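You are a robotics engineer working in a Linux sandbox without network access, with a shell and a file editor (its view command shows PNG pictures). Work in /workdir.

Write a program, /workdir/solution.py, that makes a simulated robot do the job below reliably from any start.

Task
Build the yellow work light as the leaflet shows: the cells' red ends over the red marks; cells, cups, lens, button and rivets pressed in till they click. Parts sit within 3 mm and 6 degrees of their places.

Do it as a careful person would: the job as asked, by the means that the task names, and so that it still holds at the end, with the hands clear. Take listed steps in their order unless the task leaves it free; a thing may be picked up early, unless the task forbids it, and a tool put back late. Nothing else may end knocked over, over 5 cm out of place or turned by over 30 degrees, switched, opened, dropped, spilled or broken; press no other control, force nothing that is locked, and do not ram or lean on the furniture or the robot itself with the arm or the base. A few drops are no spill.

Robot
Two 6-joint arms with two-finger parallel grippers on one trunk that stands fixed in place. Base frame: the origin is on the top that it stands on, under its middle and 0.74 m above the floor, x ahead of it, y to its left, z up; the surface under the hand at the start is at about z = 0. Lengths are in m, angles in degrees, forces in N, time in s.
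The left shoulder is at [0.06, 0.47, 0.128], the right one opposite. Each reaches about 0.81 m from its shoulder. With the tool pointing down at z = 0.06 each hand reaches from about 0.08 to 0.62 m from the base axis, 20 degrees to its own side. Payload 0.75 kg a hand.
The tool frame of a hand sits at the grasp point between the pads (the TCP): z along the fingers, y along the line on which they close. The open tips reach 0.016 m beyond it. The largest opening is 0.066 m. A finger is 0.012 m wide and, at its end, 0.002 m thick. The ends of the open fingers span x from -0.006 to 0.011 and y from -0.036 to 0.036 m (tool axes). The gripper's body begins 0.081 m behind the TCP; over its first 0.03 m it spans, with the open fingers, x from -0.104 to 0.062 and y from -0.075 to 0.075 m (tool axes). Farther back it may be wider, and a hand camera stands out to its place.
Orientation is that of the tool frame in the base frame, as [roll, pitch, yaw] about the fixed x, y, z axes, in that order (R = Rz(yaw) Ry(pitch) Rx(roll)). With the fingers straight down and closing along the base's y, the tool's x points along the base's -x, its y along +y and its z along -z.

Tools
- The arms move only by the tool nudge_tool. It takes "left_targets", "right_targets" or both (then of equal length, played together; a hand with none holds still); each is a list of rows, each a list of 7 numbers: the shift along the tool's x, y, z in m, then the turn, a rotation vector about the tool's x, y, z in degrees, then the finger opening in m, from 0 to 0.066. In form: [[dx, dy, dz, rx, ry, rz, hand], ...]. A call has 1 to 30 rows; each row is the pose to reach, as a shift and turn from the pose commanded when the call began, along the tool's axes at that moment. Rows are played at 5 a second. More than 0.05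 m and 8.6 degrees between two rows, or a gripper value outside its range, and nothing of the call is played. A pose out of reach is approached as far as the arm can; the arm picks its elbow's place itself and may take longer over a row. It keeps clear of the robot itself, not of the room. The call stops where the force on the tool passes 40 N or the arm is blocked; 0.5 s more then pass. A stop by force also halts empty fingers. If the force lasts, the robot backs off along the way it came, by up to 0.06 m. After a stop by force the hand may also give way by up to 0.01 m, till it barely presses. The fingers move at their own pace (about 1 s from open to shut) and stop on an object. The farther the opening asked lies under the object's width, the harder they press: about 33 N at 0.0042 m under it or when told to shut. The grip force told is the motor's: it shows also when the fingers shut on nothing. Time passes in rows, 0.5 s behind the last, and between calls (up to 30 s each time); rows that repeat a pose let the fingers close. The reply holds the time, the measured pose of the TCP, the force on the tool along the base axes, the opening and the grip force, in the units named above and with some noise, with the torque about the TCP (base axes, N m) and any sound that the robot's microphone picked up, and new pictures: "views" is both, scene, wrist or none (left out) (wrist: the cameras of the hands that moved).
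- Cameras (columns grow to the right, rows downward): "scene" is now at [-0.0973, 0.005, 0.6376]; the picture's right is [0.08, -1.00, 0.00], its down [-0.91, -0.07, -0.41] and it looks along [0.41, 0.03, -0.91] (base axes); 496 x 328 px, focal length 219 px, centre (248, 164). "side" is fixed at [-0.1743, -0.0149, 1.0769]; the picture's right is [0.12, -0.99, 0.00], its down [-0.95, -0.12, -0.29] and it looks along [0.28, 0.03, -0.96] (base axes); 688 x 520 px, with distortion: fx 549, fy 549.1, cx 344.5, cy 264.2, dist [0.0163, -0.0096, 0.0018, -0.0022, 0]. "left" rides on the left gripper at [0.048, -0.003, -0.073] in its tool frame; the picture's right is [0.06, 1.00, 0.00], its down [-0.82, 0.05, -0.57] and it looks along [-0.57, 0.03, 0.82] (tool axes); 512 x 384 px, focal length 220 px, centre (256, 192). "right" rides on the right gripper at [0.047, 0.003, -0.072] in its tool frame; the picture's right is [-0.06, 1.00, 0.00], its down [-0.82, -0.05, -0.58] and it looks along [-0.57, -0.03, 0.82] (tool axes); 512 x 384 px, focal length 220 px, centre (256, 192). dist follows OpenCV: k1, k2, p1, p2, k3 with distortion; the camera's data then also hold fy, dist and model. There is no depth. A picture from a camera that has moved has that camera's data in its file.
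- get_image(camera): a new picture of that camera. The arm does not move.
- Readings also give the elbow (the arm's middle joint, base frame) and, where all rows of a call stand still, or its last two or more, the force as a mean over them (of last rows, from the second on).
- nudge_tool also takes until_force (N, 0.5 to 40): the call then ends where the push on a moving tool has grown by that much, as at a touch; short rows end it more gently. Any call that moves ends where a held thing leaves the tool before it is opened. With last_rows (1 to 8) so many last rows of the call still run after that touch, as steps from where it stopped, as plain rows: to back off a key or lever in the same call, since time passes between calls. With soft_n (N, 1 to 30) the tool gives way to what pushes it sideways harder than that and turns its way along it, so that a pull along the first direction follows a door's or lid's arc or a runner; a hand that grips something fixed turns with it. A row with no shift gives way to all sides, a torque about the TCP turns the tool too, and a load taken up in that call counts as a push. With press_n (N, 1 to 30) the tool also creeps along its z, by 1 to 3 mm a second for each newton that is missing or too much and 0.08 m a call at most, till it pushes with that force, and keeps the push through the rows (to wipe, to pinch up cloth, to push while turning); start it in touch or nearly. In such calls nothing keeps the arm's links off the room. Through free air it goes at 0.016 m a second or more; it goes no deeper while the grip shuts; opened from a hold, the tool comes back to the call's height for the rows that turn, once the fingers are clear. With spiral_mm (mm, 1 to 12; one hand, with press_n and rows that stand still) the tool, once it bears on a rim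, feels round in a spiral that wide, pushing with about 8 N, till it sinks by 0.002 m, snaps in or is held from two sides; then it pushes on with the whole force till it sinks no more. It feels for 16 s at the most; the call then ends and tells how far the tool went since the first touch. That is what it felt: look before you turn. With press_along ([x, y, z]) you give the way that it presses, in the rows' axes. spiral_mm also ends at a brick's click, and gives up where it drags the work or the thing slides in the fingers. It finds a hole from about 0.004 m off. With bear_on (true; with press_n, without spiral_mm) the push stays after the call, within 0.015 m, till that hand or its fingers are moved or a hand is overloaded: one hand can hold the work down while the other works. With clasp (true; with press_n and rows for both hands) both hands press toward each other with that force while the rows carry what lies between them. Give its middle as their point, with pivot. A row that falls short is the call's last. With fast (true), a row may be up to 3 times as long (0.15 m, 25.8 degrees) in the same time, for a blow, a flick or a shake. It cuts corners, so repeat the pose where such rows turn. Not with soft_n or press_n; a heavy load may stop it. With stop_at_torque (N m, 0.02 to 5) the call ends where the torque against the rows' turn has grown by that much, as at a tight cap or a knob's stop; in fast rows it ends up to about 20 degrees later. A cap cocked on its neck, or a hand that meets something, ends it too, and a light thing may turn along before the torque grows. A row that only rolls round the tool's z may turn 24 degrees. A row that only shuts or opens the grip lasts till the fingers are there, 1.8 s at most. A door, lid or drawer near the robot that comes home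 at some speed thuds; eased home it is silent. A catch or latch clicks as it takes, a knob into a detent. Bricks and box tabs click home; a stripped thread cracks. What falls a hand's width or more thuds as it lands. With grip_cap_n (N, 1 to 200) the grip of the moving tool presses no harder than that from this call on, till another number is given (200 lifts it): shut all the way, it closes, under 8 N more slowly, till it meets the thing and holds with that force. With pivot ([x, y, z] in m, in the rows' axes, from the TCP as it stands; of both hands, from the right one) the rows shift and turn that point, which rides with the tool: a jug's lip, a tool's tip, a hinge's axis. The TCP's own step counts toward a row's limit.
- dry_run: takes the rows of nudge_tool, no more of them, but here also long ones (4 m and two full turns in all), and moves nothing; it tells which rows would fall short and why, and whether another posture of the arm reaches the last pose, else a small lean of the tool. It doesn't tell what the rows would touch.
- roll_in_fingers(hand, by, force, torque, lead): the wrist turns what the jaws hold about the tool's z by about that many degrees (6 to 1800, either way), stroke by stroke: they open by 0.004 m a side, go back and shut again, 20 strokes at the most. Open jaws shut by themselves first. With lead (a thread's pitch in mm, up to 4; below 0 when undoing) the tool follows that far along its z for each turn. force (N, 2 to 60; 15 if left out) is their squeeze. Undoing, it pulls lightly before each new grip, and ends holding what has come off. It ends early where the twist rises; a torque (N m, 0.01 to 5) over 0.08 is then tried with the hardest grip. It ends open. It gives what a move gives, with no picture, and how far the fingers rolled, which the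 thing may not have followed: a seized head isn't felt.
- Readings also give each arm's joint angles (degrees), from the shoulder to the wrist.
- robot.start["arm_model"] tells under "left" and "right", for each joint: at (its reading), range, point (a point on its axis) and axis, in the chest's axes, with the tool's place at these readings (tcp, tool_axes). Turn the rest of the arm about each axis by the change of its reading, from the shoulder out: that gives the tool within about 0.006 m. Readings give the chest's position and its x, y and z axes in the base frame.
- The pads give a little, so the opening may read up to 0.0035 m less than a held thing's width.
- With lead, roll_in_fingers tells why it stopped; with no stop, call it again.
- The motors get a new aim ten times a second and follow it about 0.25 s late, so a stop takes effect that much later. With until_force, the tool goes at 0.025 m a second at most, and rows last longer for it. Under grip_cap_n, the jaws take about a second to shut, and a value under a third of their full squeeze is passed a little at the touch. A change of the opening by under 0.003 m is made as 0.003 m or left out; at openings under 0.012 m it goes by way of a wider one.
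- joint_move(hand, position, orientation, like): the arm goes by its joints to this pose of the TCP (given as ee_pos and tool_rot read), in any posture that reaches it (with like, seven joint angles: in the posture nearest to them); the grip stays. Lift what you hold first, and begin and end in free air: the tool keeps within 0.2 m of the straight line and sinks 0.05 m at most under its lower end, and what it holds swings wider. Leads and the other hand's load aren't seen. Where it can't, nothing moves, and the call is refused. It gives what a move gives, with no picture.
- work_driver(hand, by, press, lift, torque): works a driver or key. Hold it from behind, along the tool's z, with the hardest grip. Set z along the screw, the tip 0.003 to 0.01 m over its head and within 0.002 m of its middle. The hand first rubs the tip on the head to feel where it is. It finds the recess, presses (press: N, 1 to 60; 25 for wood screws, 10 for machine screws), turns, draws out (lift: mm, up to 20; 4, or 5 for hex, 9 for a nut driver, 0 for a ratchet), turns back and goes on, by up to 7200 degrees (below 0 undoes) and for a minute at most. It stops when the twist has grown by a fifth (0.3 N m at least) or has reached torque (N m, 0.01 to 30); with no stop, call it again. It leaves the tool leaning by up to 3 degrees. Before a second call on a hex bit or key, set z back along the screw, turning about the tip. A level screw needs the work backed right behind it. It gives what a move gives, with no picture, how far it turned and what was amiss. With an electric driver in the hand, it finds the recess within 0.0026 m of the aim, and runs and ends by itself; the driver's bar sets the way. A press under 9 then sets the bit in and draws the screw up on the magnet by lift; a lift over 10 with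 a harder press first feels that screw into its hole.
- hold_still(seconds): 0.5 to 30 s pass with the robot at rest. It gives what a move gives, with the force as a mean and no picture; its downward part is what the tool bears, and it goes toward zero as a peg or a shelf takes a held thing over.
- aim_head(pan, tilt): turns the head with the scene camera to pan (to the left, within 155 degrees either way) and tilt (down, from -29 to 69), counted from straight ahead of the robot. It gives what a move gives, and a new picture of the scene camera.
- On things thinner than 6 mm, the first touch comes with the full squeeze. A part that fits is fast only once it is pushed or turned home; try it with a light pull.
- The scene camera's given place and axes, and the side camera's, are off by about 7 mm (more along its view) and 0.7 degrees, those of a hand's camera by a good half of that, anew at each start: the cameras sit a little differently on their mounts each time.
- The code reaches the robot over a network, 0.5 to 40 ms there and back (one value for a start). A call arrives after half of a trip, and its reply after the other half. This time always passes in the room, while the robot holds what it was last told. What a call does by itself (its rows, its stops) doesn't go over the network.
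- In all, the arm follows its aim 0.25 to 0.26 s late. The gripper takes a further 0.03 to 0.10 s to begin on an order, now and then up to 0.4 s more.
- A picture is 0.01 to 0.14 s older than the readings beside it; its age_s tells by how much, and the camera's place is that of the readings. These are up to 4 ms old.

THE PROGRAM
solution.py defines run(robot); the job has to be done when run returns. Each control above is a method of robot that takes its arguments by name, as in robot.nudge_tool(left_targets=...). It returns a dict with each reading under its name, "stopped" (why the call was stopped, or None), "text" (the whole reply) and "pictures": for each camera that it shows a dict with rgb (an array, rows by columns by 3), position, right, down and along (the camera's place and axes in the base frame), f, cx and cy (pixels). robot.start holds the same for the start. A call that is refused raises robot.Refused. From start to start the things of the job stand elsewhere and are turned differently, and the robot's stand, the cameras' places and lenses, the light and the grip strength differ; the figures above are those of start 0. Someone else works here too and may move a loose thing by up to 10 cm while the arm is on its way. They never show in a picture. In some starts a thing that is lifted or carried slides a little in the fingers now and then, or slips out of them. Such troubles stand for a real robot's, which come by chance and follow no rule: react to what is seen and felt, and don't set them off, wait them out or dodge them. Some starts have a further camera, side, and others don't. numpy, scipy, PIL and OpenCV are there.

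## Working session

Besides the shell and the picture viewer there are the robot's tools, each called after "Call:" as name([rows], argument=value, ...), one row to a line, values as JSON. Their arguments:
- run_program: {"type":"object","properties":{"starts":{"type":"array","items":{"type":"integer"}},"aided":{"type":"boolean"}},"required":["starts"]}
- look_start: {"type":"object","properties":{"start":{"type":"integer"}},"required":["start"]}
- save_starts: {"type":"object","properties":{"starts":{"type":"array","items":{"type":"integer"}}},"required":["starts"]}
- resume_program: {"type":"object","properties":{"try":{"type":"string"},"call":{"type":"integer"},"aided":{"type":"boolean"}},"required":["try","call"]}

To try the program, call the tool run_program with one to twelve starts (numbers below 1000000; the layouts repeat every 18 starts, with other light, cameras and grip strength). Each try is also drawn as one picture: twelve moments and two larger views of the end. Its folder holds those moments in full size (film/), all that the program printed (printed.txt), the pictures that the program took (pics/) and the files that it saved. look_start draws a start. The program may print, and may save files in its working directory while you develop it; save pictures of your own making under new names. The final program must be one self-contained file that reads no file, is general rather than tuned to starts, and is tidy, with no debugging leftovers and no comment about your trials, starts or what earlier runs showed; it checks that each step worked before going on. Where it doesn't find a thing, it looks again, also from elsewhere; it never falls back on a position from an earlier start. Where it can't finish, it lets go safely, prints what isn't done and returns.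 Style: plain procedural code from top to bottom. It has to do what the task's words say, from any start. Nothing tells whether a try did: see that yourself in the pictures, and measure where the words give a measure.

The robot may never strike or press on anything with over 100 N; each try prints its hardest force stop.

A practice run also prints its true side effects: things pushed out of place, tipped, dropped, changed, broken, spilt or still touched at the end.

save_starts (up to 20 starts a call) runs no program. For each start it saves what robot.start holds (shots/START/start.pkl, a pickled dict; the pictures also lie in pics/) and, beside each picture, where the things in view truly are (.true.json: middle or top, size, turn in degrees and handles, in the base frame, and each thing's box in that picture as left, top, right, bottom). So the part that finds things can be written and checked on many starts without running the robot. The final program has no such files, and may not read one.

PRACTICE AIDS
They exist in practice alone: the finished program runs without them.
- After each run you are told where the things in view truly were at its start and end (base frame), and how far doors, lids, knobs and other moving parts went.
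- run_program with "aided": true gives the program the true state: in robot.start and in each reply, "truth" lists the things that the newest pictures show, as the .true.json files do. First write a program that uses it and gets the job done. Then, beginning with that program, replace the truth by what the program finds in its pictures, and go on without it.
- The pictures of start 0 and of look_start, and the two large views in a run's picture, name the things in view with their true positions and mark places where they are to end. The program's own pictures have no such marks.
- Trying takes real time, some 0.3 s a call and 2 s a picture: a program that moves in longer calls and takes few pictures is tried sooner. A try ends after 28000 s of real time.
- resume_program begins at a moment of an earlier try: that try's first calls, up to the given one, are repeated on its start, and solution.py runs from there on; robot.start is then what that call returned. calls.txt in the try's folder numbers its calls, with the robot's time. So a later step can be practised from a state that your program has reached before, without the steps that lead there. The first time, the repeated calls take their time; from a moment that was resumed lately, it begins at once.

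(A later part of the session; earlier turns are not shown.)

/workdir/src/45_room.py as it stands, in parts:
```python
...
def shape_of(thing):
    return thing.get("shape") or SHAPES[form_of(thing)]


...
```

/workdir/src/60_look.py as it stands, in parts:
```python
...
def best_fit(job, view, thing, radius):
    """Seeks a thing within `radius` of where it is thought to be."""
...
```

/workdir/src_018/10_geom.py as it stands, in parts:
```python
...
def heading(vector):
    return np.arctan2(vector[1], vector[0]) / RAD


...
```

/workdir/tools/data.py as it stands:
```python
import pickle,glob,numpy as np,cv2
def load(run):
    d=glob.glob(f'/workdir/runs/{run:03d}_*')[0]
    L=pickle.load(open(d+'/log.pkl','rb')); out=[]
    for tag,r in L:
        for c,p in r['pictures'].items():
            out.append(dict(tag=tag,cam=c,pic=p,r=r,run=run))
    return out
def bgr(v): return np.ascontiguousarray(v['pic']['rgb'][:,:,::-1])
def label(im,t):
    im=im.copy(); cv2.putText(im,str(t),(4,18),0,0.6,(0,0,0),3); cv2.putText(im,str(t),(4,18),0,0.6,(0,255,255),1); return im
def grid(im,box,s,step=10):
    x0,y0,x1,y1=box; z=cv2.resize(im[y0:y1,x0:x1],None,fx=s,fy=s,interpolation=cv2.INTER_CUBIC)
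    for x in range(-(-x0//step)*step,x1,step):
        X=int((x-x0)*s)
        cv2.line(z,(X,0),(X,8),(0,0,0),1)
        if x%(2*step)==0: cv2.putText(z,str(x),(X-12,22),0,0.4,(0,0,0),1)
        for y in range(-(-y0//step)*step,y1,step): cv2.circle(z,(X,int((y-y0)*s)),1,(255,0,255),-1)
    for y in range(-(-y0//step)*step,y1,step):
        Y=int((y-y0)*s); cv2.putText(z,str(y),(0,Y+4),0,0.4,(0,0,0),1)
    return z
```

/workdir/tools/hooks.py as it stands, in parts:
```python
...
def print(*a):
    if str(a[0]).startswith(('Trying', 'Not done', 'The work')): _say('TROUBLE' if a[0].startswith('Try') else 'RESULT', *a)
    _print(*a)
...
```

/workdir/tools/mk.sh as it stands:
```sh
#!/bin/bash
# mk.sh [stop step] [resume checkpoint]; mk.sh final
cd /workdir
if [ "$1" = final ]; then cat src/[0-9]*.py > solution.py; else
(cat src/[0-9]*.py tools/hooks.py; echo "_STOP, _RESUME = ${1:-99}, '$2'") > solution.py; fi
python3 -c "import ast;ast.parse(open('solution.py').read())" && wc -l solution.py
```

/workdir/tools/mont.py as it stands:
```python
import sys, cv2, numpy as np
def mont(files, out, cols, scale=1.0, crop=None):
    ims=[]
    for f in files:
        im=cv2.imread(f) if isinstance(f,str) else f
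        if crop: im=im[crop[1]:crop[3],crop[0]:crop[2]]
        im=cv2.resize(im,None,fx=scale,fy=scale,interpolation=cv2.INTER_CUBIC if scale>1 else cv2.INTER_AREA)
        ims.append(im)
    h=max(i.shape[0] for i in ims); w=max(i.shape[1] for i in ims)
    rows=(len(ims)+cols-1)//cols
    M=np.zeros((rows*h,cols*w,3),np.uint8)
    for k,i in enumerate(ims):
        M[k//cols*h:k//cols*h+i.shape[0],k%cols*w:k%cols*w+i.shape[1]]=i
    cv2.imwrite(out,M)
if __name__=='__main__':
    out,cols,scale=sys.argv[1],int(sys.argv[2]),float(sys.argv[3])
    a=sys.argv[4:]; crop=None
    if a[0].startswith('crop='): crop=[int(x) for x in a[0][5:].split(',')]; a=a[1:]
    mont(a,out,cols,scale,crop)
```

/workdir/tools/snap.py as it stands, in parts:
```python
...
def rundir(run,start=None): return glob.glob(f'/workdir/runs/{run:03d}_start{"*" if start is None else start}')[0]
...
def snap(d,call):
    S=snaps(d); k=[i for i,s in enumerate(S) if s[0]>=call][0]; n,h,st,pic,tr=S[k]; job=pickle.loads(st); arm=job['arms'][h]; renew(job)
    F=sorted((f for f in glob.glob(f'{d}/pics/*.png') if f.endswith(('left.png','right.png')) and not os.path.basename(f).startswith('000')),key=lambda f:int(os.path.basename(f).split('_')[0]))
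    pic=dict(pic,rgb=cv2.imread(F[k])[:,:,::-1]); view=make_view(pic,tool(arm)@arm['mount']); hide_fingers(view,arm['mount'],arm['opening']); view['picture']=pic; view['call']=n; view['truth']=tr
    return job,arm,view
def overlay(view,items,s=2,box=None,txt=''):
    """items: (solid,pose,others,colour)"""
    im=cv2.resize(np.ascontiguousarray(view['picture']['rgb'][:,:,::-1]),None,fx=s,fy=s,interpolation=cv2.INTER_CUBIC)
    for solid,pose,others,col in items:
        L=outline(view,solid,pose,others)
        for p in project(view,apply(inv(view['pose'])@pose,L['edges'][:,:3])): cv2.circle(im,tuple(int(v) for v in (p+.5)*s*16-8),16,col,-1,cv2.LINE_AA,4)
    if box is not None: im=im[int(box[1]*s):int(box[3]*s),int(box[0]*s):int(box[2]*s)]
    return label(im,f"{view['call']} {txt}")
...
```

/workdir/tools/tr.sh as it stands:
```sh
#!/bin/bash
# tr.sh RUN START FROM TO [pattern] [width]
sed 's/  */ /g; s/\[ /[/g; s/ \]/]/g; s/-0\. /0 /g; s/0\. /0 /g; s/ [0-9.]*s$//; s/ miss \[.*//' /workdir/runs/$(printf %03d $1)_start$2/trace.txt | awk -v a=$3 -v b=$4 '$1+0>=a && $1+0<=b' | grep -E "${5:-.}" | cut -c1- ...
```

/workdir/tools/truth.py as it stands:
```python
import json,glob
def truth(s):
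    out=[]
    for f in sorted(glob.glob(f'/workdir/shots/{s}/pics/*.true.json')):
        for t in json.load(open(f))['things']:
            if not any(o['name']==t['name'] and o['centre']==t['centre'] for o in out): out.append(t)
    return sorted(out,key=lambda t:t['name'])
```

View /workdir/v/a.png

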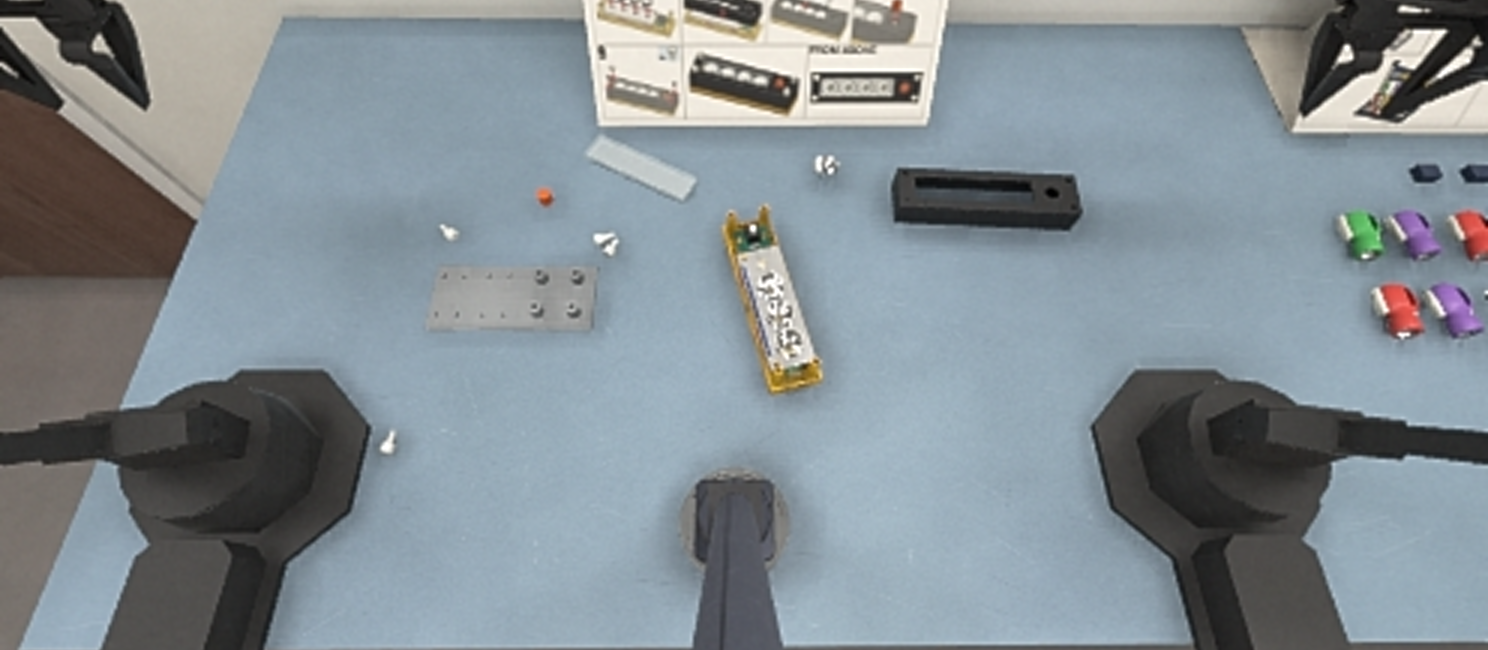

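```bash
cd /workdir; cat tools/mock.py | head -70; (OMP_NUM_THREADS=1 timeout 560 python3 tools/mock.py 0 1 2 3 4 5 6 7 8 > /tmp/m1.txt 2>&1 &) ; OMP_NUM_THREADS=1 timeout 560 python3 tools/mock.py 9 10 11 12 13 14 15 16 17 > /tmp/m2.txt 2>&1; sleep 5; cat /tmp/m1.txt /tmp/m2.txt | cut -c1-260
```

```text
"""Planner check with a perfect robot and perfect sight."""
import sys,glob,pickle,os,time
sys.path.insert(0,'/workdir/tools')
from truth import truth
src=''.join(open(f).read() for f in sorted(glob.glob('/workdir/src/[0-9]*.py'))); exec(src)
np.set_printoptions(precision=0,suppress=True,linewidth=200)
NAMES={'back':'light back','front':'light front'}
class Mock:
    class Refused(Exception): pass
    def __init__(s,d):
        s.L=pickle.load(open(d+'/log.pkl','rb')); s.start=s.L[0][1]; s.cmd={h:read_pose(s.start,h) for h in SHOULDERS}; s.open={h:.066 for h in SHOULDERS}; s.t=0; s.q={}
    def reply(s):
        r={'stopped':None,'text':'click','heard':'snap' if sys._getframe(3).f_back.f_code.co_name=='press' else None,'time':s.t}
        for h in SHOULDERS:
            a=inverse(h,s.cmd[h]); q=s.q[h]=np.clip(s.q.get(h,a),a-lead(a,1),a-lead(a,-1)); T=forward(h,q); r[h+'_ee_pos']=T[:3,3]/1000; r[h+'_tool_rot']=Rotation.from_matrix(T[:3,:3]).as_euler('xyz',degrees=True)
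            r[h+'_joint angles']=[0]*7; r[h+'_opening']=GRIPS[s.kind]['width']/1000 if s.open[h]==0 else s.open[h]; r[h+'_force']=[0,0,0]; r[h+'_grasp_force']=0
            r[h+'_elbow']=(shift(*SHOULDERS[h])@turn(z=q[0])@turn(y=q[1])@shift(ELBOW_OFFSET,0,UPPER_ARM))[:3,3]/1000
        return r
    def nudge_tool(s,**k):
        for h in SHOULDERS:
            rows=k.get(h+'_targets')
            if rows:
                P=[s.cmd[h]]+[stepped(s.cmd[h],np.array(r[:6])*[1000,1000,1000,1,1,1]) for r in rows]
                for a,b in zip(P,P[1:]):
                    e=step_between(a,b); assert np.linalg.norm(e[:3])<50 and np.linalg.norm(e[3:])<8.6,('row too long',e)
                s.cmd[h]=P[-1]
                for p in P[1:]: a=inverse(h,p); s.q[h]=np.clip(s.q.get(h,a),a-lead(a,1),a-lead(a,-1))
                pass; s.open[h]=rows[-1][6]; s.t+=len(rows)/5+.5
        return s.reply()
    def joint_move(s,hand,position,orientation,like): s.cmd[hand]=read_pose({hand+'_ee_pos':position,hand+'_tool_rot':orientation},hand); return s.reply()
    def dry_run(s,**k): return {'text':'every row is in reach'}
    def aim_head(s,pan,tilt): return dict(s.reply(),pictures=s.L[{0:1,20:2,-20:3}.get(pan,1)][1]['pictures'])
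def main(d):
    global look,locate,find_hold,track_light,calibrate,locate_around,pick,plan,choose_site,new_job
    R=Mock(d); n=int(d.split('start')[1]); tr=truth(n%18); out=[]
    def settle(job,thing):
        if thing.get('true') or thing['kind']=='stand': thing['sure']=True; return True
        c=[t for t in tr if NAMES.get(thing['kind'],thing['kind']) in t['name'] and not t.get('used')]
        if not c: return False
        t=min(c,key=lambda t:np.linalg.norm(np.array(t['centre'][:2])*1000-footing(thing)[:2,3]))
        if np.linalg.norm(np.array(t['centre'][:2])*1000-footing(thing)[:2,3])>35: return False
        t['used']=True; P=flat(t['centre'][0]*1000,t['centre'][1]*1000,t['yaw']+(90 if thing['kind']=='rivet' else 0))@shift(-7*(thing['kind']=='rivet'))
        thing.update(pose=resting(job,thing['kind'],P@lying(thing['kind']))[0],sure=True,true=True); return True
    def look(job,arm):
        v={'pose':tool(arm)@arm['mount'],'f':220,'centre':np.array([256,192]),'open':np.ones((384,512),np.float32)}; hide_fingers(v,arm['mount'],arm['opening']); arm['optics']=v
        job['back']['certainty']=np.eye(6)*1000; return v
    locate=lambda job,view,thing,radius:settle(job,thing)
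    find_hold=lambda *a:True; track_light=lambda *a:True
    def locate_around(job,view,point):
        for t in job['things']:
            if np.linalg.norm(t['pose'][:2,3]-point[:2])<70+reach_of(t): settle(job,t)
    def calibrate(job,arm):
        take_turn(job,arm); look_at(job,arm,job['back'],215,30); settle(job,job['back'])
        V=viewpoints(job,arm,raised(job['back']['pose'],15)[:3,3],175,((0, 0), (22, 0), (-12, 0), (8, -20), (8, 20)),18); out.append(f'views{len(V)}')
        for g,_,_ in spread_out(V,6): travel(job,arm,g,15,.6)
        arm['known']=True; return True
    def pick(job,thing,choice,f=O['pick']):
        R.kind=thing['kind']; out.append(f"{thing['kind'][:3]}{choice['arm']['hand'][0].upper()}{choice['cost']:.0f}"); f(job,thing,choice)
    globals()['print']=lambda *a,**k: out.append('['+' '.join(map(str,a))+']')
    def new_job(robot,f=O['new_job']): R.job=f(robot); return R.job
    t0=time.process_time()
    try: run(R)
    except Exception as e:
        import traceback; out.append(traceback.format_exc()[-400:])
    b=R.job['back']['pose']; __builtins__.print(n%18,f'sim{R.t:.0f} cpu{time.process_time()-t0:.0f}',np.r_[b[:2,3],heading(b[:,0])],' '.join(out),flush=True)
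O=dict(pick=pick,recover=recover,new_job=new_job)
if __name__=='__main__':
    for n in sys.argv[1:]: main(glob.glob(f'/workdir/runs/01[01]_start{int(n)+18}')[0])
0 sim798 cpu46 [238. -36.  15.] views42 bacR1 views37 celL3 celL3 swiL2 strR3 cupR1 cupR1 cupR1 cupR1 froR2 lenL6 butL4 rivL6 rivR10 rivL2 rivR12 rivL13 rivL12 [The work light is built.]
1 sim788 cpu27 [154.  60. -75.] views56 bacR2 views49 celL5 celL3 swiL6 strR2 cupR2 cupR1 cupR1 cupR1 froR1 lenL6 butR6 rivL11 rivL11 rivL11 rivL2 rivL13 rivL12 [The work light is built.]
2 sim874 cpu59 [238. -36.  15.] views51 strL7 bacL2 views52 celL4 celL3 swiL2 strR1 cupL1 cupR1 cupR1 cupR2 froR1 lenL6 butL4 rivL2 rivR12 rivL3 rivR15 rivL3 rivL11 rivL11 [The work light is built.]
3 sim887 cpu29 [238. -36.  15.] views55 cupL2 bacL3 views52 celL3 celL3 swiL3 strR2 cupL1 cupR1 cupL1 cupL1 froR2 lenR6 butR5 rivL2 rivR13 rivL4 rivR15 rivL12 rivR13 [The work light is built.]
4 sim795 cpu22 [250. -24.  15.] views55 bacL4 views48 celL4 celL4 swiL2 strR1 cupR1 cupL1 cupL1 cupR1 froR1 lenL6 butL6 rivL3 rivR10 rivL17 rivL11 rivL11 [The work light is built.]
5 sim737 cpu20 [ 226.  -24. -150.] views49 bacL1 views50 celL4 celL3 swiL11 strR1 cupR0 cupR0 cupR1 cupR3 froR1 lenL6 butL4 rivL11 rivL12 rivL11 rivR12 [The work light is built.]
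6 sim873 cpu36 [238.  36. 165.] views37 bacL1 views37 celL3 celL4 swiL3 strR1 cupR1 cupR1 cupL1 cupR1 froR1 lenL7 butL5 rivL9 rivL11 rivL2 rivR14 rivL3 rivL11 rivL2 rivL11 [The work light is built.]
7 sim894 cpu25 [250. 156. 165.] views55 bacL1 views5 celL3 celL4 swiL5 strR2 strL2 cupL0 cupL0 cupL1 cupL1 froR2 froL1 lenL6 butL5 rivL8 rivL14 rivL1 rivL14 rivL4 rivL11 rivL11 [The work light is built.]
9 sim793 cpu29 [186. -89. -84.] views55 views25 celL4 celL5 swiR5 strR2 cupR0 cupR0 cupR1 cupR1 froR2 lenL5 butR5 rivL6 rivL11 rivL14 rivR2 rivR11 rivR11 [The work light is built.]
10 sim846 cpu28 [238. -36.  15.] views41 celR2 bacR1 views37 celR4 celL6 swiL3 strR1 cupR1 cupR1 cupR1 cupR1 froR1 lenL6 butL5 rivR2 rivR12 rivL3 rivR13 rivR11 rivL11 [The work light is built.]
11 sim929 cpu32 [238.  36. -15.] views41 cupR2 rivR3 bacR2 views52 celL3 celL4 swiL2 strR1 cupR1 cupR1 cupL1 cupR1 froR1 lenL6 butL4 rivL3 rivL15 rivL11 rivL2 rivL11 rivR3 rivR12 [The work light is built.]
12 sim926 cpu51 [238. -36.  15.] views57 strL2 bacL3 views52 celL4 celL4 swiL3 strL1 cupR1 cupL1 cupL1 cupR3 froR1 lenL6 butL4 rivL3 rivR13 rivL2 rivR12 rivL4 rivL12 rivL3 rivL12 [The work light is built.]
13 sim859 cpu28 [238.  36. -15.] views51 lenL3 bacL2 views37 celL11 celL4 swiL2 strR1 cupR1 cupL1 cupR4 cupR1 froR1 lenL6 butL4 rivL13 rivL15 rivL8 rivL12 rivL2 rivL11 [The work light is built.]
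14 sim815 cpu33 [238.  36. 165.] views54 bacL1 views37 celL6 celL4 swiR3 strL3 cupR1 cupR1 cupR1 cupR1 froR1 lenR6 butL5 rivL19 rivL11 rivL2 rivR12 rivL11 rivL2 rivL11 [The work light is built.]
15 sim863 cpu45 [226. -24.  30.] views43 cupL2 bacL1 views50 celL5 celL3 swiR3 strR1 cupL1 cupR3 cupR1 cupR0 froR1 lenR6 butL5 rivL6 rivR13 rivL6 rivR12 rivL3 rivL11 rivL17 [The work light is built.]
16 sim785 cpu17 [238.  36. -15.] views54 rivL1 bacL1 views37 celL3 celL7 swiL3 strR1 cupR1 cupR1 cupR1 cupL1 froR1 lenR7 butL4 rivL17 rivL14 rivL14 rivL11 [The work light is built.]
17 sim783 cpu20 [ 226.  -24. -150.] views51 bacR1 views40 celL16 celL4 swiL3 strR1 cupR0 cupR0 cupL1 cupR1 froR1 lenL5 butL7 rivL11 rivL11 rivL2 rivL11 rivR10 [The work light is built.]
```

```bash
cd /workdir; tail -1 /tmp/m1.txt | cut -c1-250; cat > /tmp/wl.py <<'E'
import sys; sys.argv=['x']
exec(open('/workdir/tools/snap.py').read().split("if __name__")[0])
ims=[]
for st,c in ((49,235),(48,348)):
    job,arm,view=snap(rundir(18,st),c); t=time.time(); f=best_fit(job,view,job['back'],110); print(f['score'],f['count'],f['pose'][:3,3],heading(f['pose'][:,0]),time.time()-t)
    ims.append(overlay(view,[(shape_of(job['back']),f['pose'],[],(0,0,255))],1.4))
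mont(ims,'/workdir/v/a.png',2)
E
python3 /tmp/wl.py; tools/mk.sh
```

```text
8 sim871 cpu27 [238. -36.  15.] views51 rivR2 bacR2 views37 celL3 celL4 swiR2 strR5 cupR1 cupR1 cupR1 cupR3 froR1 lenR6 butL4 rivL2 rivR13 rivL2 rivR12 rivL11 rivR1 rivR12 [The work light is built.]
0.9200377011997466 234.0838545637529 [161.28  53.08  -0.05] -11.550495193198723 8.271167039871216
0.05680723695869008 15.182280912316706 [329.63  40.91   0.18] -14.7202025311939 5.136306285858154
2028 solution.py
```

View /workdir/v/a.png

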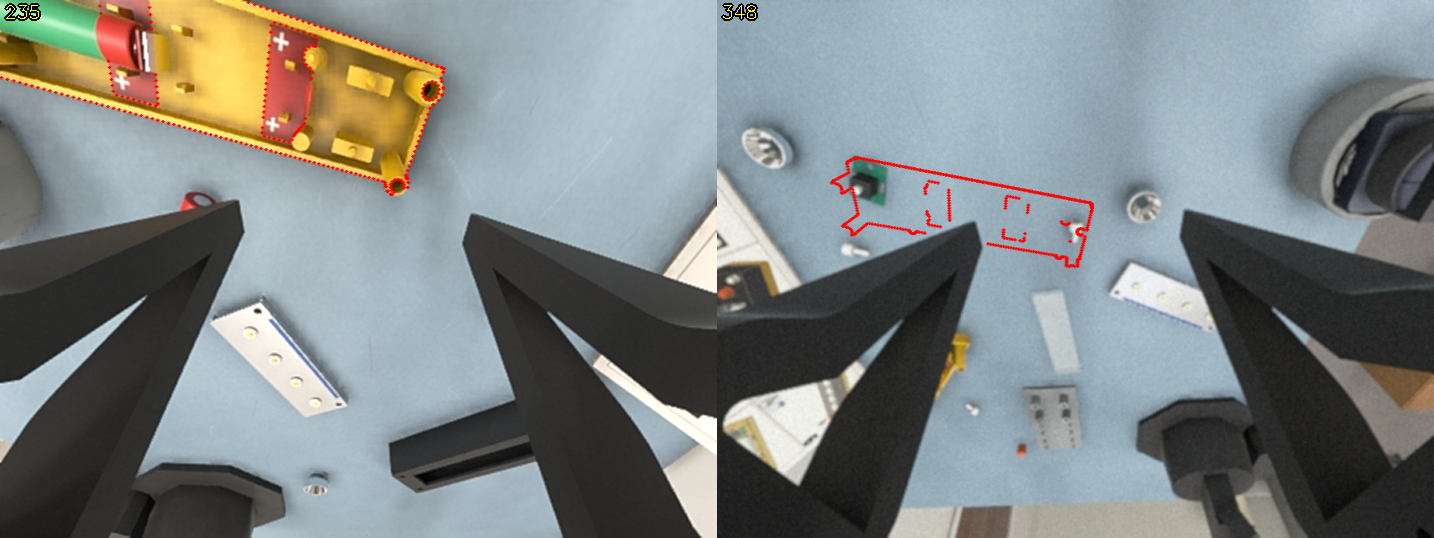

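Call:
run_program(starts=[66,67,69,71,72,56,57,58], aided=true)

```text
start 66: the program ran to its end; ended at 1242 s after 676 calls; force stops 0; side effects: none; picture: runs/019_start66/film.png
truly, at the start (base frame, m): work light back middle [0.353, 0.195, 0.022], turned -97.0 degrees; switch board middle [0.423, 0.002, 0.012], turned -27.0 degrees; lamp strip middle [0.335, -0.019, 0.006], turned 86.0 degrees; work light front middle [0.43, -0.2, 0.017], turned -171.0 degrees; lithium cell middle [0.229, 0.545, 0.009], turned 157.0 degrees; lithium cell middle [0.475, 0.285, 0.009], turned 57.0 degrees; beam cup middle [0.176, 0.039, 0.008], turned -48.0 degrees; beam cup middle [0.449, 0.198, 0.008], turned 109.0 degrees; beam cup middle [0.485, -0.035, 0.008], turned 90.0 degrees; beam cup middle [0.257, -0.26, 0.008], turned -178.0 degrees; bar lens middle [0.272, 0.209, 0.006], turned 95.0 degrees; rubber button middle [0.368, 0.495, 0.009], turned 47.0 degrees; push rivet middle [0.424, 0.36, 0.006], turned -151.0 degrees; push rivet middle [0.504, 0.162, 0.006], turned 66.0 degrees; push rivet middle [0.24, 0.064, 0.006], turned 141.0 degrees; push rivet middle [0.465, 0.069, 0.006], turned 106.0 degrees
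truly, at the end (base frame, m): work light back middle [0.242, -0.035, 0.022], turned 14.0 degrees; switch board middle [0.314, -0.017, 0.034], turned 14.0 degrees; lamp strip middle [0.225, -0.039, 0.025], turned 14.0 degrees; work light front middle [0.242, -0.035, 0.031], turned 14.0 degrees; lithium cell middle [0.185, -0.049, 0.013], turned 15.0 degrees; lithium cell middle [0.255, -0.031, 0.013], turned 14.0 degrees; beam cup middle [0.208, -0.043, 0.036], turned -124.0 degrees; beam cup middle [0.241, -0.035, 0.036], turned 126.0 degrees; beam cup middle [0.274, -0.026, 0.036], turned 75.0 degrees; beam cup middle [0.175, -0.052, 0.036], turned -27.0 degrees; bar lens middle [0.225, -0.039, 0.051], turned 14.0 degrees; rubber button middle [0.314, -0.017, 0.049], turned 60.0 degrees; push rivet middle [0.153, -0.077, 0.046], turned -166.0 degrees; push rivet middle [0.339, -0.03, 0.046], turned 45.0 degrees; push rivet middle [0.144, -0.04, 0.046], turned -120.0 degrees; push rivet middle [0.33, 0.007, 0.046], turned 14.0 degrees
The work light is built.
676  1242 END cpu 70

start 67: the program ran to its end; ended at 1261 s after 718 calls; force stops 0; side effects: none; picture: runs/019_start67/film.png
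truly, at the start (base frame, m): work light back middle [0.142, 0.129, 0.022], turned -106.0 degrees; switch board middle [-0.018, 0.191, 0.012], turned 32.0 degrees; lamp strip middle [0.186, -0.163, 0.006], turned -61.0 degrees; work light front middle [0.391, -0.254, 0.017], turned 40.0 degrees; lithium cell middle [0.36, 0.271, 0.009], turned 28.0 degrees; lithium cell middle [0.242, 0.332, 0.014], turned 149.0 degrees; beam cup middle [0.209, -0.393, 0.008], turned 160.0 degrees; beam cup middle [0.252, 0.166, 0.008], turned -151.0 degrees; beam cup middle [0.356, -0.072, 0.008], turned -80.0 degrees; beam cup middle [0.014, -0.088, 0.008], turned 72.0 degrees; bar lens middle [0.335, 0.037, 0.006], turned -155.0 degrees; rubber button middle [-0.018, 0.282, 0.009], turned 97.0 degrees; push rivet middle [0.47, 0.395, 0.006], turned -113.0 degrees; push rivet middle [0.422, 0.229, 0.006], turned 23.0 degrees; push rivet middle [0.345, 0.113, 0.006], turned -61.0 degrees; push rivet middle [0.33, 0.201, 0.006], turned 93.0 degrees
truly, at the end (base frame, m): work light back middle [0.242, 0.032, 0.022], turned -15.0 degrees; switch board middle [0.314, 0.013, 0.034], turned 166.0 degrees; lamp strip middle [0.226, 0.036, 0.025], turned -15.0 degrees; work light front middle [0.243, 0.032, 0.031], turned -15.0 degrees; lithium cell middle [0.256, 0.029, 0.013], turned -15.0 degrees; lithium cell middle [0.185, 0.047, 0.013], turned -15.0 degrees; beam cup middle [0.176, 0.049, 0.036], turned -65.0 degrees; beam cup middle [0.209, 0.04, 0.036], turned 88.0 degrees; beam cup middle [0.275, 0.023, 0.036], turned -141.0 degrees; beam cup middle [0.242, 0.032, 0.036], turned -78.0 degrees; bar lens middle [0.226, 0.036, 0.051], turned -15.0 degrees; rubber button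 middle [0.314, 0.013, 0.049], turned -175.0 degrees; push rivet middle [0.154, 0.075, 0.046], turned 139.0 degrees; push rivet middle [0.33, -0.011, 0.046], turned -169.0 degrees; push rivet middle [0.34, 0.026, 0.046], turned 89.0 degrees; push rivet middle [0.145, 0.038, 0.046], turned 120.0 degrees
The work light is built.
718  1262 END cpu 55

start 69: the program ran to its end; ended at 1559 s after 673 calls; force stops 0; side effects: none; picture: runs/019_start69/film.png
truly, at the start (base frame, m): work light back middle [0.272, 0.02, 0.022], turned 82.0 degrees; switch board middle [0.081, 0.051, 0.012], turned -157.0 degrees; lamp strip middle [0.111, -0.244, 0.006], turned 138.0 degrees; work light front middle [0.362, -0.214, 0.017], turned -77.0 degrees; lithium cell middle [0.32, 0.201, 0.009], turned -19.0 degrees; lithium cell middle [-0.034, 0.164, 0.009], turned 52.0 degrees; beam cup middle [0.15, -0.077, 0.008], turned 159.0 degrees; beam cup middle [0.275, -0.136, 0.008], turned -131.0 degrees; beam cup middle [0.146, -0.367, 0.008], turned 102.0 degrees; beam cup middle [0.408, -0.38, 0.008], turned 102.0 degrees; bar lens middle [0.372, -0.006, 0.006], turned -88.0 degrees; rubber button middle [0.329, 0.327, 0.009], turned -36.0 degrees; push rivet middle [0.38, 0.2, 0.006], turned 120.0 degrees; push rivet middle [0.161, 0.044, 0.006], turned 69.0 degrees; leaflet middle [0.534, -0.047, 0.133], turned -92.0 degrees; parts stand middle [0.187, 0.246, 0.011], turned -84.0 degrees
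truly, at the end (base frame, m): work light back middle [0.236, 0.032, 0.022], turned -29.0 degrees; switch board middle [0.301, -0.004, 0.034], turned -29.0 degrees; lamp strip middle [0.221, 0.04, 0.025], turned -29.0 degrees; work light front middle [0.237, 0.032, 0.031], turned -29.0 degrees; lithium cell middle [0.249, 0.025, 0.013], turned -29.0 degrees; lithium cell middle [0.185, 0.06, 0.013], turned -29.0 degrees; beam cup middle [0.266, 0.015, 0.036], turned -156.0 degrees; beam cup middle [0.236, 0.032, 0.036], turned -41.0 degrees; beam cup middle [0.177, 0.065, 0.036], turned 60.0 degrees; beam cup middle [0.206, 0.048, 0.036], turned -137.0 degrees; bar lens middle [0.222, 0.04, 0.051], turned -29.0 degrees; rubber button middle [0.301, -0.004, 0.049], turned -39.0 degrees; push rivet middle [0.311, -0.032, 0.046], turned -153.0 degrees; push rivet middle [0.189, 0.42, 0.006], turned 29.0 degrees; push rivet middle [0.143, 0.062, 0.046], turned 119.0 degrees; key torch middle [0.285, -0.74, 0.011], turned 71.0 degrees
Trying again: the rivet cannot be gripped
Trying again: the rivet cannot be gripped
Trying again: the rivet cannot be gripped
Trying again: the rivet cannot be gripped
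Trying again: the rivet cannot be gripped
Trying again: the rivet cannot be gripped
Trying again: the rivet cannot be gripped
Trying again: the rivet cannot be gripped
Trying again: the rivet cannot be gripped
Trying again: the rivet cannot be gripped
Trying again: the rivet cannot be gripped
Trying again: the rivet cannot be gripped
Trying again: the rivet cannot be gripped
Trying again: the rivet cannot be gripped
Trying again: the rivet cannot be gripped
Not done: rivet
673  1559 END cpu 409

start 71: the program ran to its end; ended at 1391 s after 788 calls; force stops 0; side effects: none; picture: runs/019_start71/film.png
truly, at the start (base frame, m): work light back middle [0.279, -0.048, 0.022], turned 85.0 degrees; switch board middle [0.361, 0.227, 0.012], turned 62.0 degrees; lamp strip middle [0.114, -0.25, 0.006], turned 2.0 degrees; work light front middle [0.421, -0.332, 0.017], turned 3.0 degrees; lithium cell middle [0.071, 0.325, 0.009], turned 39.0 degrees; lithium cell middle [0.491, 0.301, 0.009], turned -162.0 degrees; beam cup middle [0.366, -0.23, 0.008], turned -142.0 degrees; beam cup middle [0.253, 0.111, 0.008], turned 29.0 degrees; beam cup middle [0.365, -0.019, 0.008], turned -176.0 degrees; beam cup middle [0.298, -0.204, 0.008], turned 1.0 degrees; bar lens middle [0.423, 0.105, 0.006], turned -68.0 degrees; rubber button middle [0.494, 0.252, 0.009], turned -136.0 degrees; push rivet middle [0.346, 0.101, 0.006], turned 20.0 degrees; push rivet middle [0.334, 0.324, 0.006], turned 91.0 degrees; push rivet middle [0.144, 0.077, 0.006], turned 43.0 degrees; push rivet middle [0.129, 0.178, 0.006], turned 125.0 degrees
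truly, at the end (base frame, m): work light back middle [0.215, -0.018, 0.022], turned -150.0 degrees; switch board middle [0.151, -0.055, 0.034], turned 30.0 degrees; lamp strip middle [0.23, -0.009, 0.025], turned -150.0 degrees; work light front middle [0.215, -0.018, 0.031], turned -150.0 degrees; lithium cell middle [0.266, 0.012, 0.013], turned -150.0 degrees; lithium cell middle [0.203, -0.025, 0.014], turned -150.0 degrees; beam cup middle [0.245, 0.0, 0.036], turned -136.0 degrees; beam cup middle [0.215, -0.017, 0.036], turned -30.0 degrees; beam cup middle [0.186, -0.034, 0.036], turned -26.0 degrees; beam cup middle [0.274, 0.017, 0.036], turned -15.0 degrees; bar lens middle [0.23, -0.009, 0.051], turned 30.0 degrees; rubber button middle [0.151, -0.055, 0.049], turned -29.0 degrees; push rivet middle [0.141, -0.082, 0.046], turned -135.0 degrees; push rivet middle [0.122, -0.049, 0.046], turned 89.0 degrees; push rivet middle [0.308, 0.014, 0.046], turned -41.0 degrees; parts stand middle [0.248, 0.26, 0.011], turned -90.0 degrees
Trying again: the cell does not go in
The work light is built.
788  1391 END cpu 53

start 72: the program ran to its end; ended at 1533 s after 620 calls; force stops 0; side effects: none; picture: runs/019_start72/film.png
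truly, at the start (base frame, m): work light back middle [0.325, -0.036, 0.022], turned -90.0 degrees; switch board middle [0.17, 0.152, 0.012], turned -168.0 degrees; lamp strip middle [0.297, -0.383, 0.006], turned 84.0 degrees; work light front middle [0.378, -0.296, 0.017], turned -93.0 degrees; lithium cell middle [0.161, 0.041, 0.009], turned -40.0 degrees; lithium cell middle [0.086, 0.139, 0.009], turned 151.0 degrees; beam cup middle [0.428, -0.112, 0.008], turned -114.0 degrees; beam cup middle [0.475, -0.359, 0.008], turned -175.0 degrees; beam cup middle [0.193, -0.353, 0.008], turned 179.0 degrees; beam cup middle [0.051, -0.259, 0.008], turned -10.0 degrees; bar lens middle [0.432, 0.115, 0.006], turned 61.0 degrees; rubber button middle [0.384, 0.225, 0.009], turned 130.0 degrees; push rivet middle [0.086, 0.344, 0.006], turned 54.0 degrees; push rivet middle [0.336, 0.332, 0.006], turned -4.0 degrees; push rivet middle [0.316, 0.141, 0.006], turned -116.0 degrees; push rivet middle [0.329, 0.151, 0.006], turned 24.0 degrees
truly, at the end (base frame, m): work light back middle [0.248, -0.035, 0.022], turned 14.0 degrees; switch board middle [0.32, -0.018, 0.034], turned -166.0 degrees; lamp strip middle [0.231, -0.039, 0.025], turned 14.0 degrees; work light front middle [0.248, -0.035, 0.031], turned 14.0 degrees; lithium cell middle [0.261, -0.032, 0.013], turned 14.0 degrees; lithium cell middle [0.19, -0.049, 0.013], turned 13.0 degrees; beam cup middle [0.28, -0.027, 0.036], turned -160.0 degrees; beam cup middle [0.247, -0.035, 0.036], turned -161.0 degrees; beam cup middle [0.181, -0.051, 0.036], turned -32.0 degrees; beam cup middle [0.214, -0.043, 0.036], turned 65.0 degrees; bar lens middle [0.232, -0.039, 0.051], turned -166.0 degrees; push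 rivet middle [0.086, 0.344, 0.006], turned 54.0 degrees; push rivet middle [0.15, -0.039, 0.046], turned 89.0 degrees; push rivet middle [0.345, -0.031, 0.046], turned 53.0 degrees; key torch middle [0.334, -0.74, 0.011], turned 71.0 degrees; key torch middle [0.234, -0.74, 0.011], turned 71.0 degrees
Trying again: the cell has moved
Trying again: the rivet cannot be gripped
Trying again: the rivet cannot be gripped
Trying again: the rivet cannot be gripped
Trying again: the rivet cannot be gripped
Trying again: the rivet cannot be gripped
Trying again: the rivet cannot be gripped
Trying again: the rivet cannot be gripped
Trying again: the rivet cannot be gripped
Trying again: the rivet cannot be gripped
Trying again: the rivet cannot be gripped
Trying again: the rivet cannot be gripped
Trying again: the rivet cannot be gripped
Trying again: the rivet cannot be gripped
Trying again: the rivet cannot be gripped
Trying again: the rivet cannot be gripped
Not done: rivet
620  1533 END cpu 478

start 56: the program ran to its end; ended at 1121 s after 632 calls; force stops 0; side effects: none; picture: runs/019_start56/film.png
truly, at the start (base frame, m): work light back middle [0.316, 0.074, 0.022], turned 87.0 degrees; switch board middle [0.394, 0.318, 0.012], turned -108.0 degrees; lamp strip middle [0.189, -0.087, 0.006], turned -92.0 degrees; work light front middle [0.507, -0.198, 0.017], turned 32.0 degrees; lithium cell middle [0.176, 0.31, 0.009], turned -67.0 degrees; lithium cell middle [0.327, 0.242, 0.009], turned -50.0 degrees; beam cup middle [0.166, 0.043, 0.008], turned -5.0 degrees; beam cup middle [0.243, 0.16, 0.008], turned 149.0 degrees; beam cup middle [0.409, -0.005, 0.008], turned 141.0 degrees; beam cup middle [0.304, -0.132, 0.008],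 turned 138.0 degrees; bar lens middle [0.472, 0.166, 0.006], turned -82.0 degrees; rubber button middle [0.383, 0.151, 0.009], turned 132.0 degrees; push rivet middle [0.482, 0.426, 0.006], turned 137.0 degrees; push rivet middle [0.456, 0.31, 0.006], turned 67.0 degrees; push rivet middle [0.387, 0.429, 0.006], turned 43.0 degrees; push rivet middle [0.398, 0.372, 0.006], turned 24.0 degrees
truly, at the end (base frame, m): work light back middle [0.247, 0.035, 0.022], turned -14.0 degrees; switch board middle [0.319, 0.017, 0.034], turned -14.0 degrees; lamp strip middle [0.231, 0.039, 0.025], turned -14.0 degrees; work light front middle [0.247, 0.035, 0.031], turned -14.0 degrees; lithium cell middle [0.19, 0.05, 0.013], turned -14.0 degrees; lithium cell middle [0.261, 0.032, 0.013], turned -14.0 degrees; beam cup middle [0.182, 0.052, 0.036], turned -124.0 degrees; beam cup middle [0.215, 0.043, 0.036], turned 29.0 degrees; beam cup middle [0.281, 0.027, 0.036], turned -173.0 degrees; beam cup middle [0.248, 0.035, 0.036], turned 94.0 degrees; bar lens middle [0.231, 0.04, 0.051], turned -14.0 degrees; rubber button middle [0.319, 0.017, 0.049], turned 162.0 degrees; push rivet middle [0.336, -0.007, 0.046], turned 62.0 degrees; push rivet middle [0.345, 0.03, 0.046], turned 31.0 degrees; push rivet middle [0.15, 0.041, 0.046], turned 124.0 degrees; key torch middle [0.285, -0.59, 0.011], turned 71.0 degrees
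Trying again: the lens has moved
The work light is built.
632  1121 END cpu 46

start 57: the program ran to its end; ended at 1131 s after 625 calls; force stops 0; side effects: none; picture: runs/019_start57/film.png
truly, at the start (base frame, m): work light back middle [0.244, 0.138, 0.022], turned 4.0 degrees; switch board middle [0.471, 0.184, 0.012], turned 139.0 degrees; lamp strip middle [0.132, -0.164, 0.006], turned 141.0 degrees; work light front middle [0.372, -0.312, 0.017], turned -95.0 degrees; lithium cell middle [0.36, 0.509, 0.009], turned 9.0 degrees; lithium cell middle [0.293, 0.389, 0.012], turned 163.0 degrees; beam cup middle [0.394, 0.007, 0.008], turned 61.0 degrees; beam cup middle [0.398, 0.099, 0.008], turned 42.0 degrees; beam cup middle [0.282, -0.092, 0.008], turned -140.0 degrees; beam cup middle [0.317, -0.019, 0.008], turned -71.0 degrees; bar lens middle [0.472, -0.084, 0.006], turned -104.0 degrees; rubber button middle [0.255, 0.023, 0.009], turned 75.0 degrees; push rivet middle [0.295, 0.046, 0.006], turned -160.0 degrees; push rivet middle [0.476, 0.233, 0.006], turned 58.0 degrees; push rivet middle [0.486, 0.091, 0.006], turned -10.0 degrees; push rivet middle [0.336, 0.231, 0.006], turned 41.0 degrees
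truly, at the end (base frame, m): work light back middle [0.245, 0.137, 0.022], turned 4.0 degrees; switch board middle [0.319, 0.142, 0.034], turned -176.0 degrees; lamp strip middle [0.228, 0.136, 0.025], turned 4.0 degrees; work light front middle [0.246, 0.136, 0.031], turned 4.0 degrees; lithium cell middle [0.259, 0.138, 0.013], turned 4.0 degrees; lithium cell middle [0.187, 0.132, 0.013], turned 4.0 degrees; beam cup middle [0.279, 0.139, 0.036], turned 36.0 degrees; beam cup middle [0.211, 0.134, 0.036], turned -97.0 degrees; beam cup middle [0.178, 0.132, 0.036], turned 117.0 degrees; beam cup middle [0.245, 0.137, 0.036], turned -36.0 degrees; bar lens middle [0.229, 0.135, 0.051], turned 4.0 degrees; rubber button middle [0.319, 0.142, 0.049], turned 139.0 degrees; push rivet middle [0.343, 0.124, 0.046], turned -149.0 degrees; push rivet middle [0.148, 0.149, 0.046], turned 166.0 degrees; push rivet middle [0.34, 0.162, 0.046], turned -72.0 degrees; push rivet middle [0.151, 0.111, 0.046], turned 145.0 degrees
The work light is built.
625  1131 END cpu 48

start 58: the program ran to its end; ended at 1195 s after 664 calls; force stops 0; side effects: none; picture: runs/019_start58/film.png
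truly, at the start (base frame, m): work light back middle [0.272, 0.086, 0.022], turned -89.0 degrees; switch board middle [0.201, 0.191, 0.012], turned 70.0 degrees; lamp strip middle [0.155, -0.246, 0.006], turned -163.0 degrees; work light front middle [0.39, -0.155, 0.017], turned 104.0 degrees; lithium cell middle [0.403, 0.228, 0.009], turned -175.0 degrees; lithium cell middle [0.396, 0.48, 0.009], turned -28.0 degrees; beam cup middle [0.355, 0.146, 0.008], turned -16.0 degrees; beam cup middle [0.301, -0.098, 0.008], turned -68.0 degrees; beam cup middle [0.116, 0.077, 0.008], turned 122.0 degrees; beam cup middle [0.305, -0.348, 0.008], turned -168.0 degrees; bar lens middle [0.409, 0.075, 0.006], turned -89.0 degrees; rubber button middle [0.216, 0.434, 0.009], turned -98.0 degrees; push rivet middle [0.198, 0.238, 0.006], turned 60.0 degrees; push rivet middle [0.428, 0.429, 0.006], turned -29.0 degrees; push rivet middle [0.2, 0.077, 0.006], turned -121.0 degrees; push rivet middle [0.102, 0.274, 0.006], turned -154.0 degrees
truly, at the end (base frame, m): work light back middle [0.249, -0.027, 0.022], turned 14.0 degrees; switch board middle [0.321, -0.01, 0.034], turned -166.0 degrees; lamp strip middle [0.232, -0.032, 0.025], turned 14.0 degrees; work light front middle [0.248, -0.027, 0.031], turned 14.0 degrees; lithium cell middle [0.262, -0.024, 0.013], turned 14.0 degrees; lithium cell middle [0.191, -0.042, 0.013], turned 14.0 degrees; beam cup middle [0.248, -0.028, 0.036], turned 18.0 degrees; beam cup middle [0.281, -0.019, 0.036], turned -99.0 degrees; beam cup middle [0.215, -0.036, 0.036], turned 46.0 degrees; beam cup middle [0.183, -0.044, 0.036], turned -3.0 degrees; bar lens middle [0.232, -0.032, 0.051], turned -166.0 degrees; rubber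 button middle [0.321, -0.01, 0.049], turned -68.0 degrees; push rivet middle [0.151, -0.032, 0.046], turned 114.0 degrees; push rivet middle [0.346, -0.023, 0.046], turned 79.0 degrees; push rivet middle [0.337, 0.014, 0.046], turned 86.0 degrees; push rivet middle [0.16, -0.069, 0.046], turned -138.0 degrees
The work light is built.
664  1195 END cpu 45
```

```bash
cd /workdir; for s in 69 72; do grep -E "STEP 1[1-4]|plan rivet|TROUBLE|inspect rivet|fit rivet r28" runs/019_start$s/trace.txt | sed 's/  */ /g' | cut -c1-170 | awk '/TROUBLE/{n++} n<2' | tail -7; ls runs/019_start$s | grep ck_ | tail -17 | head -3; done; tools/tr.sh 18 51 640 760 "plan|TROUBLE" | head -20;  tools/tr.sh 18 53 80 200 "plan|TROUBLE" | head -20; tools/tr.sh 19 71 80 230 "plan|TROUBLE"
```

```text
646 1192 plan rivet cost inf 0.1s
646 1192 plan rivet cost inf 0.1s
646 1192 plan rivet cost inf 0.0s
646 1192 plan rivet cost inf 0.0s
646 1192 plan rivet cost inf 0.0s
646 1192 plan rivet cost inf 0.0s
646 1192 plan rivet cost inf 0.0s
ck_556.pkl
ck_558.pkl
ck_608.pkl
408 729 plan rivet cost inf 0.1s
408 729 plan rivet cost inf 0.1s
408 729 plan rivet cost inf 0.1s
408 729 plan rivet cost inf 0.1s
408 729 plan rivet cost inf 0.1s
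408 729 plan rivet cost inf 0.1s
408 729 plan rivet cost inf 0.1s
ck_482.pkl
ck_505.pkl
ck_546.pkl
656 1221 plan rivet cost 18.4 left open 23.2 tool [183.6 400.6 18.6 -167.3 -19.5 76.9] -> [128.9 60.7 62.1 176.6 69.6 121.]
656 1221 plan rivet cost 7.2 left open 23.2 tool [184.4 404.9 19.1 -168. 0 81.2] -> [353.5 362.8 19.2 -168. 0 180.]
665 1243 TROUBLE Trying again: the arm does not come onto its pose
671 1252 plan rivet cost 19.9 left open 23.2 tool [183.6 400.6 18.7 -167.3 -19.6 76.8] -> [128.9 60.7 62.1 176.6 69.6 121.]
671 1252 plan rivet cost 7.4 left open 23.2 tool [185.4 411.8 19.1 168. 0 -98.9] -> [349.3 355.6 19.2 168. 0 120.]
681 1276 TROUBLE Trying again: the arm does not come onto its pose
687 1285 plan rivet cost 19.9 left open 23.2 tool [183.5 400.7 18.7 -167.3 -19.5 77.1] -> [128.9 60.7 62.1 176.6 69.6 121.]
687 1285 plan rivet cost 8.9 left open 23.2 tool [184.3 405. 19.1 -168. 0 81.5] -> [351.6 364.2 19.2 -168. 0 -150.]
697 1309 TROUBLE Trying again: the arm does not come onto its pose
703 1318 plan rivet cost 21.4 left open 23.2 tool [183.7 400.9 18.6 -167.3 -19.5 77.2] -> [128.9 60.7 62.1 176.6 69.6 121.]
703 1318 plan rivet cost 9.0 left open 23.2 tool [185.5 412.1 19.1 168. 0 -98.5] -> [353.5 357.2 19.2 168. 0 -180.]
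713 1342 TROUBLE Trying again: the arm does not come onto its pose
719 1350 plan rivet cost 21.4 left open 23.2 tool [183.5 400.6 18.7 -167.3 -19.5 77.2] -> [128.9 60.7 62.1 176.6 69.6 121.]
719 1350 plan rivet cost 10.2 left open 23.2 tool [185.3 409.6 21. -167.3 19.6 85.8] -> [352.1 362.7 21.1 -167.3 19.5 124.3]
729 1374 TROUBLE Trying again: the arm does not come onto its pose
735 1383 plan rivet cost 21.4 left open 23.2 tool [183.6 400.8 18.7 -167.3 -19.5 76.9] -> [128.9 60.7 62.1 176.6 69.6 121.]
735 1383 plan rivet cost 10.2 left open 23.2 tool [185.1 407.2 21. 167.3 19.5 -103.1] -> [348.7 356.8 21.1 167.3 19.5 175.7]
757 1422 plan rivet cost 13.5 left open 23.2 tool [345.9 361.8 19.1 180 45. 179.8] -> [126.8 59. 60 -178.3 -44.9 -45.]
 97 193 plan cell cost 6.9 left open 29 tool [74.6 324.4 18.7 -180 -20 40.5] -> [275.1 12.6 22.5 -180 -20 -149.4]
106 214 TROUBLE Trying again: the arm does not come onto its pose
112 222 plan cell cost 9.6 left open 29 tool [73.6 321. 20.9 -168. 0 40.3] -> [276.2 16.2 24.8 -168. 0 -149.4]
121 244 TROUBLE Trying again: the arm does not come onto its pose
127 252 plan cell cost 10.0 left open 29 tool [74.5 324.5 18.7 -180 -20 40.5] -> [275.1 12.6 22.5 -180 -20 -149.4]
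136 273 TROUBLE Trying again: the arm does not come onto its pose
142 282 plan cell cost 12.5 left open 29 tool [73.9 320.9 20.8 -168. 0 40.4] -> [276.2 16.2 24.8 -168. 0 -149.4]
151 303 TROUBLE Trying again: the arm does not come onto its pose
157 312 plan cell cost 13.0 left open 29 tool [74.3 324.4 18.7 180 -20 40.4] -> [275.1 12.6 22.5 -180 -20 -149.4]
166 333 TROUBLE Trying again: the arm does not come onto its pose
172 341 plan cell cost 13.2 left open 29 tool [76.3 322.3 22.9 167.3 19.6 -143.8] -> [273.8 15.2 26.7 167.3 19.5 26.3]
184 363 TROUBLE Trying again: stopped in row 3 (left hand): the held thing left the tool; the commanded pose is now the measured one
191 373 plan cell cost 18.1 left open 29 tool [60.4 326.3 18.8 -180 -20 41.6] -> [280.3 15.7 22.5 -180 -20 -149.4]
191 373 plan cell cost 6.7 left open 29 tool [50.4 317.5 17.9 -180 -30 41.6] -> [390 400 17.6 180 -30 180.]
208 368 TROUBLE Trying again: the cell does not go in
219 387 plan back cost 1.2 right open 66 tool [173.7 4.9 20.6 -180 0 -164.] -> [229. -22.3 20 -180 0 -150.]
```

```bash
cd /workdir; grep -rn "dry_run" runs/0[01]*/calls.txt 2>/dev/null | head -3; grep -rhi "keeps clear\|itself\|own body\|fall short\|falls short" runs/*/printed.txt runs/*/trace.txt 2>/dev/null | cut -c1-300 | sort | uniq -c | sort -rn | head -10
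```

```text
runs/004_start14/calls.txt:2:2 1.2 s dry_run
runs/009_start1/calls.txt:3:3 5.4 s dry_run
runs/009_start1/calls.txt:4:4 5.5 s dry_run
      1 {'stopped': None, 'text': 'right hand would fall short: row 2 (row 2: the arm is stretched; short by 0.259 m and 0.0 degrees; no clear posture reaches the last pose from here)', 'right hand would fall short': 'row 2 (row 2: the arm is stretched; short by 0.259 m and 0.0 degrees; no clear posture rea
      1 {'stopped': None, 'text': "right hand would fall short: row 1 (row 1: the arm would meet the robot's body; short by 0.063 m and 20.0 degrees; no clear posture reaches the last pose from here; it does with the tool turned by [0.0, 15.0, 0.0] degrees about the base axes)", 'right hand would fall short
      1 {'stopped': None, 'text': "right hand would fall short: row 1 (row 1: the arm would meet the robot's body; short by 0.063 m and 20.0 degrees; no clear posture reaches the last pose from here; it does with the tool turned by [-11.0, 11.0, 0.0] degrees about the base axes)", 'right hand would fall sho
```

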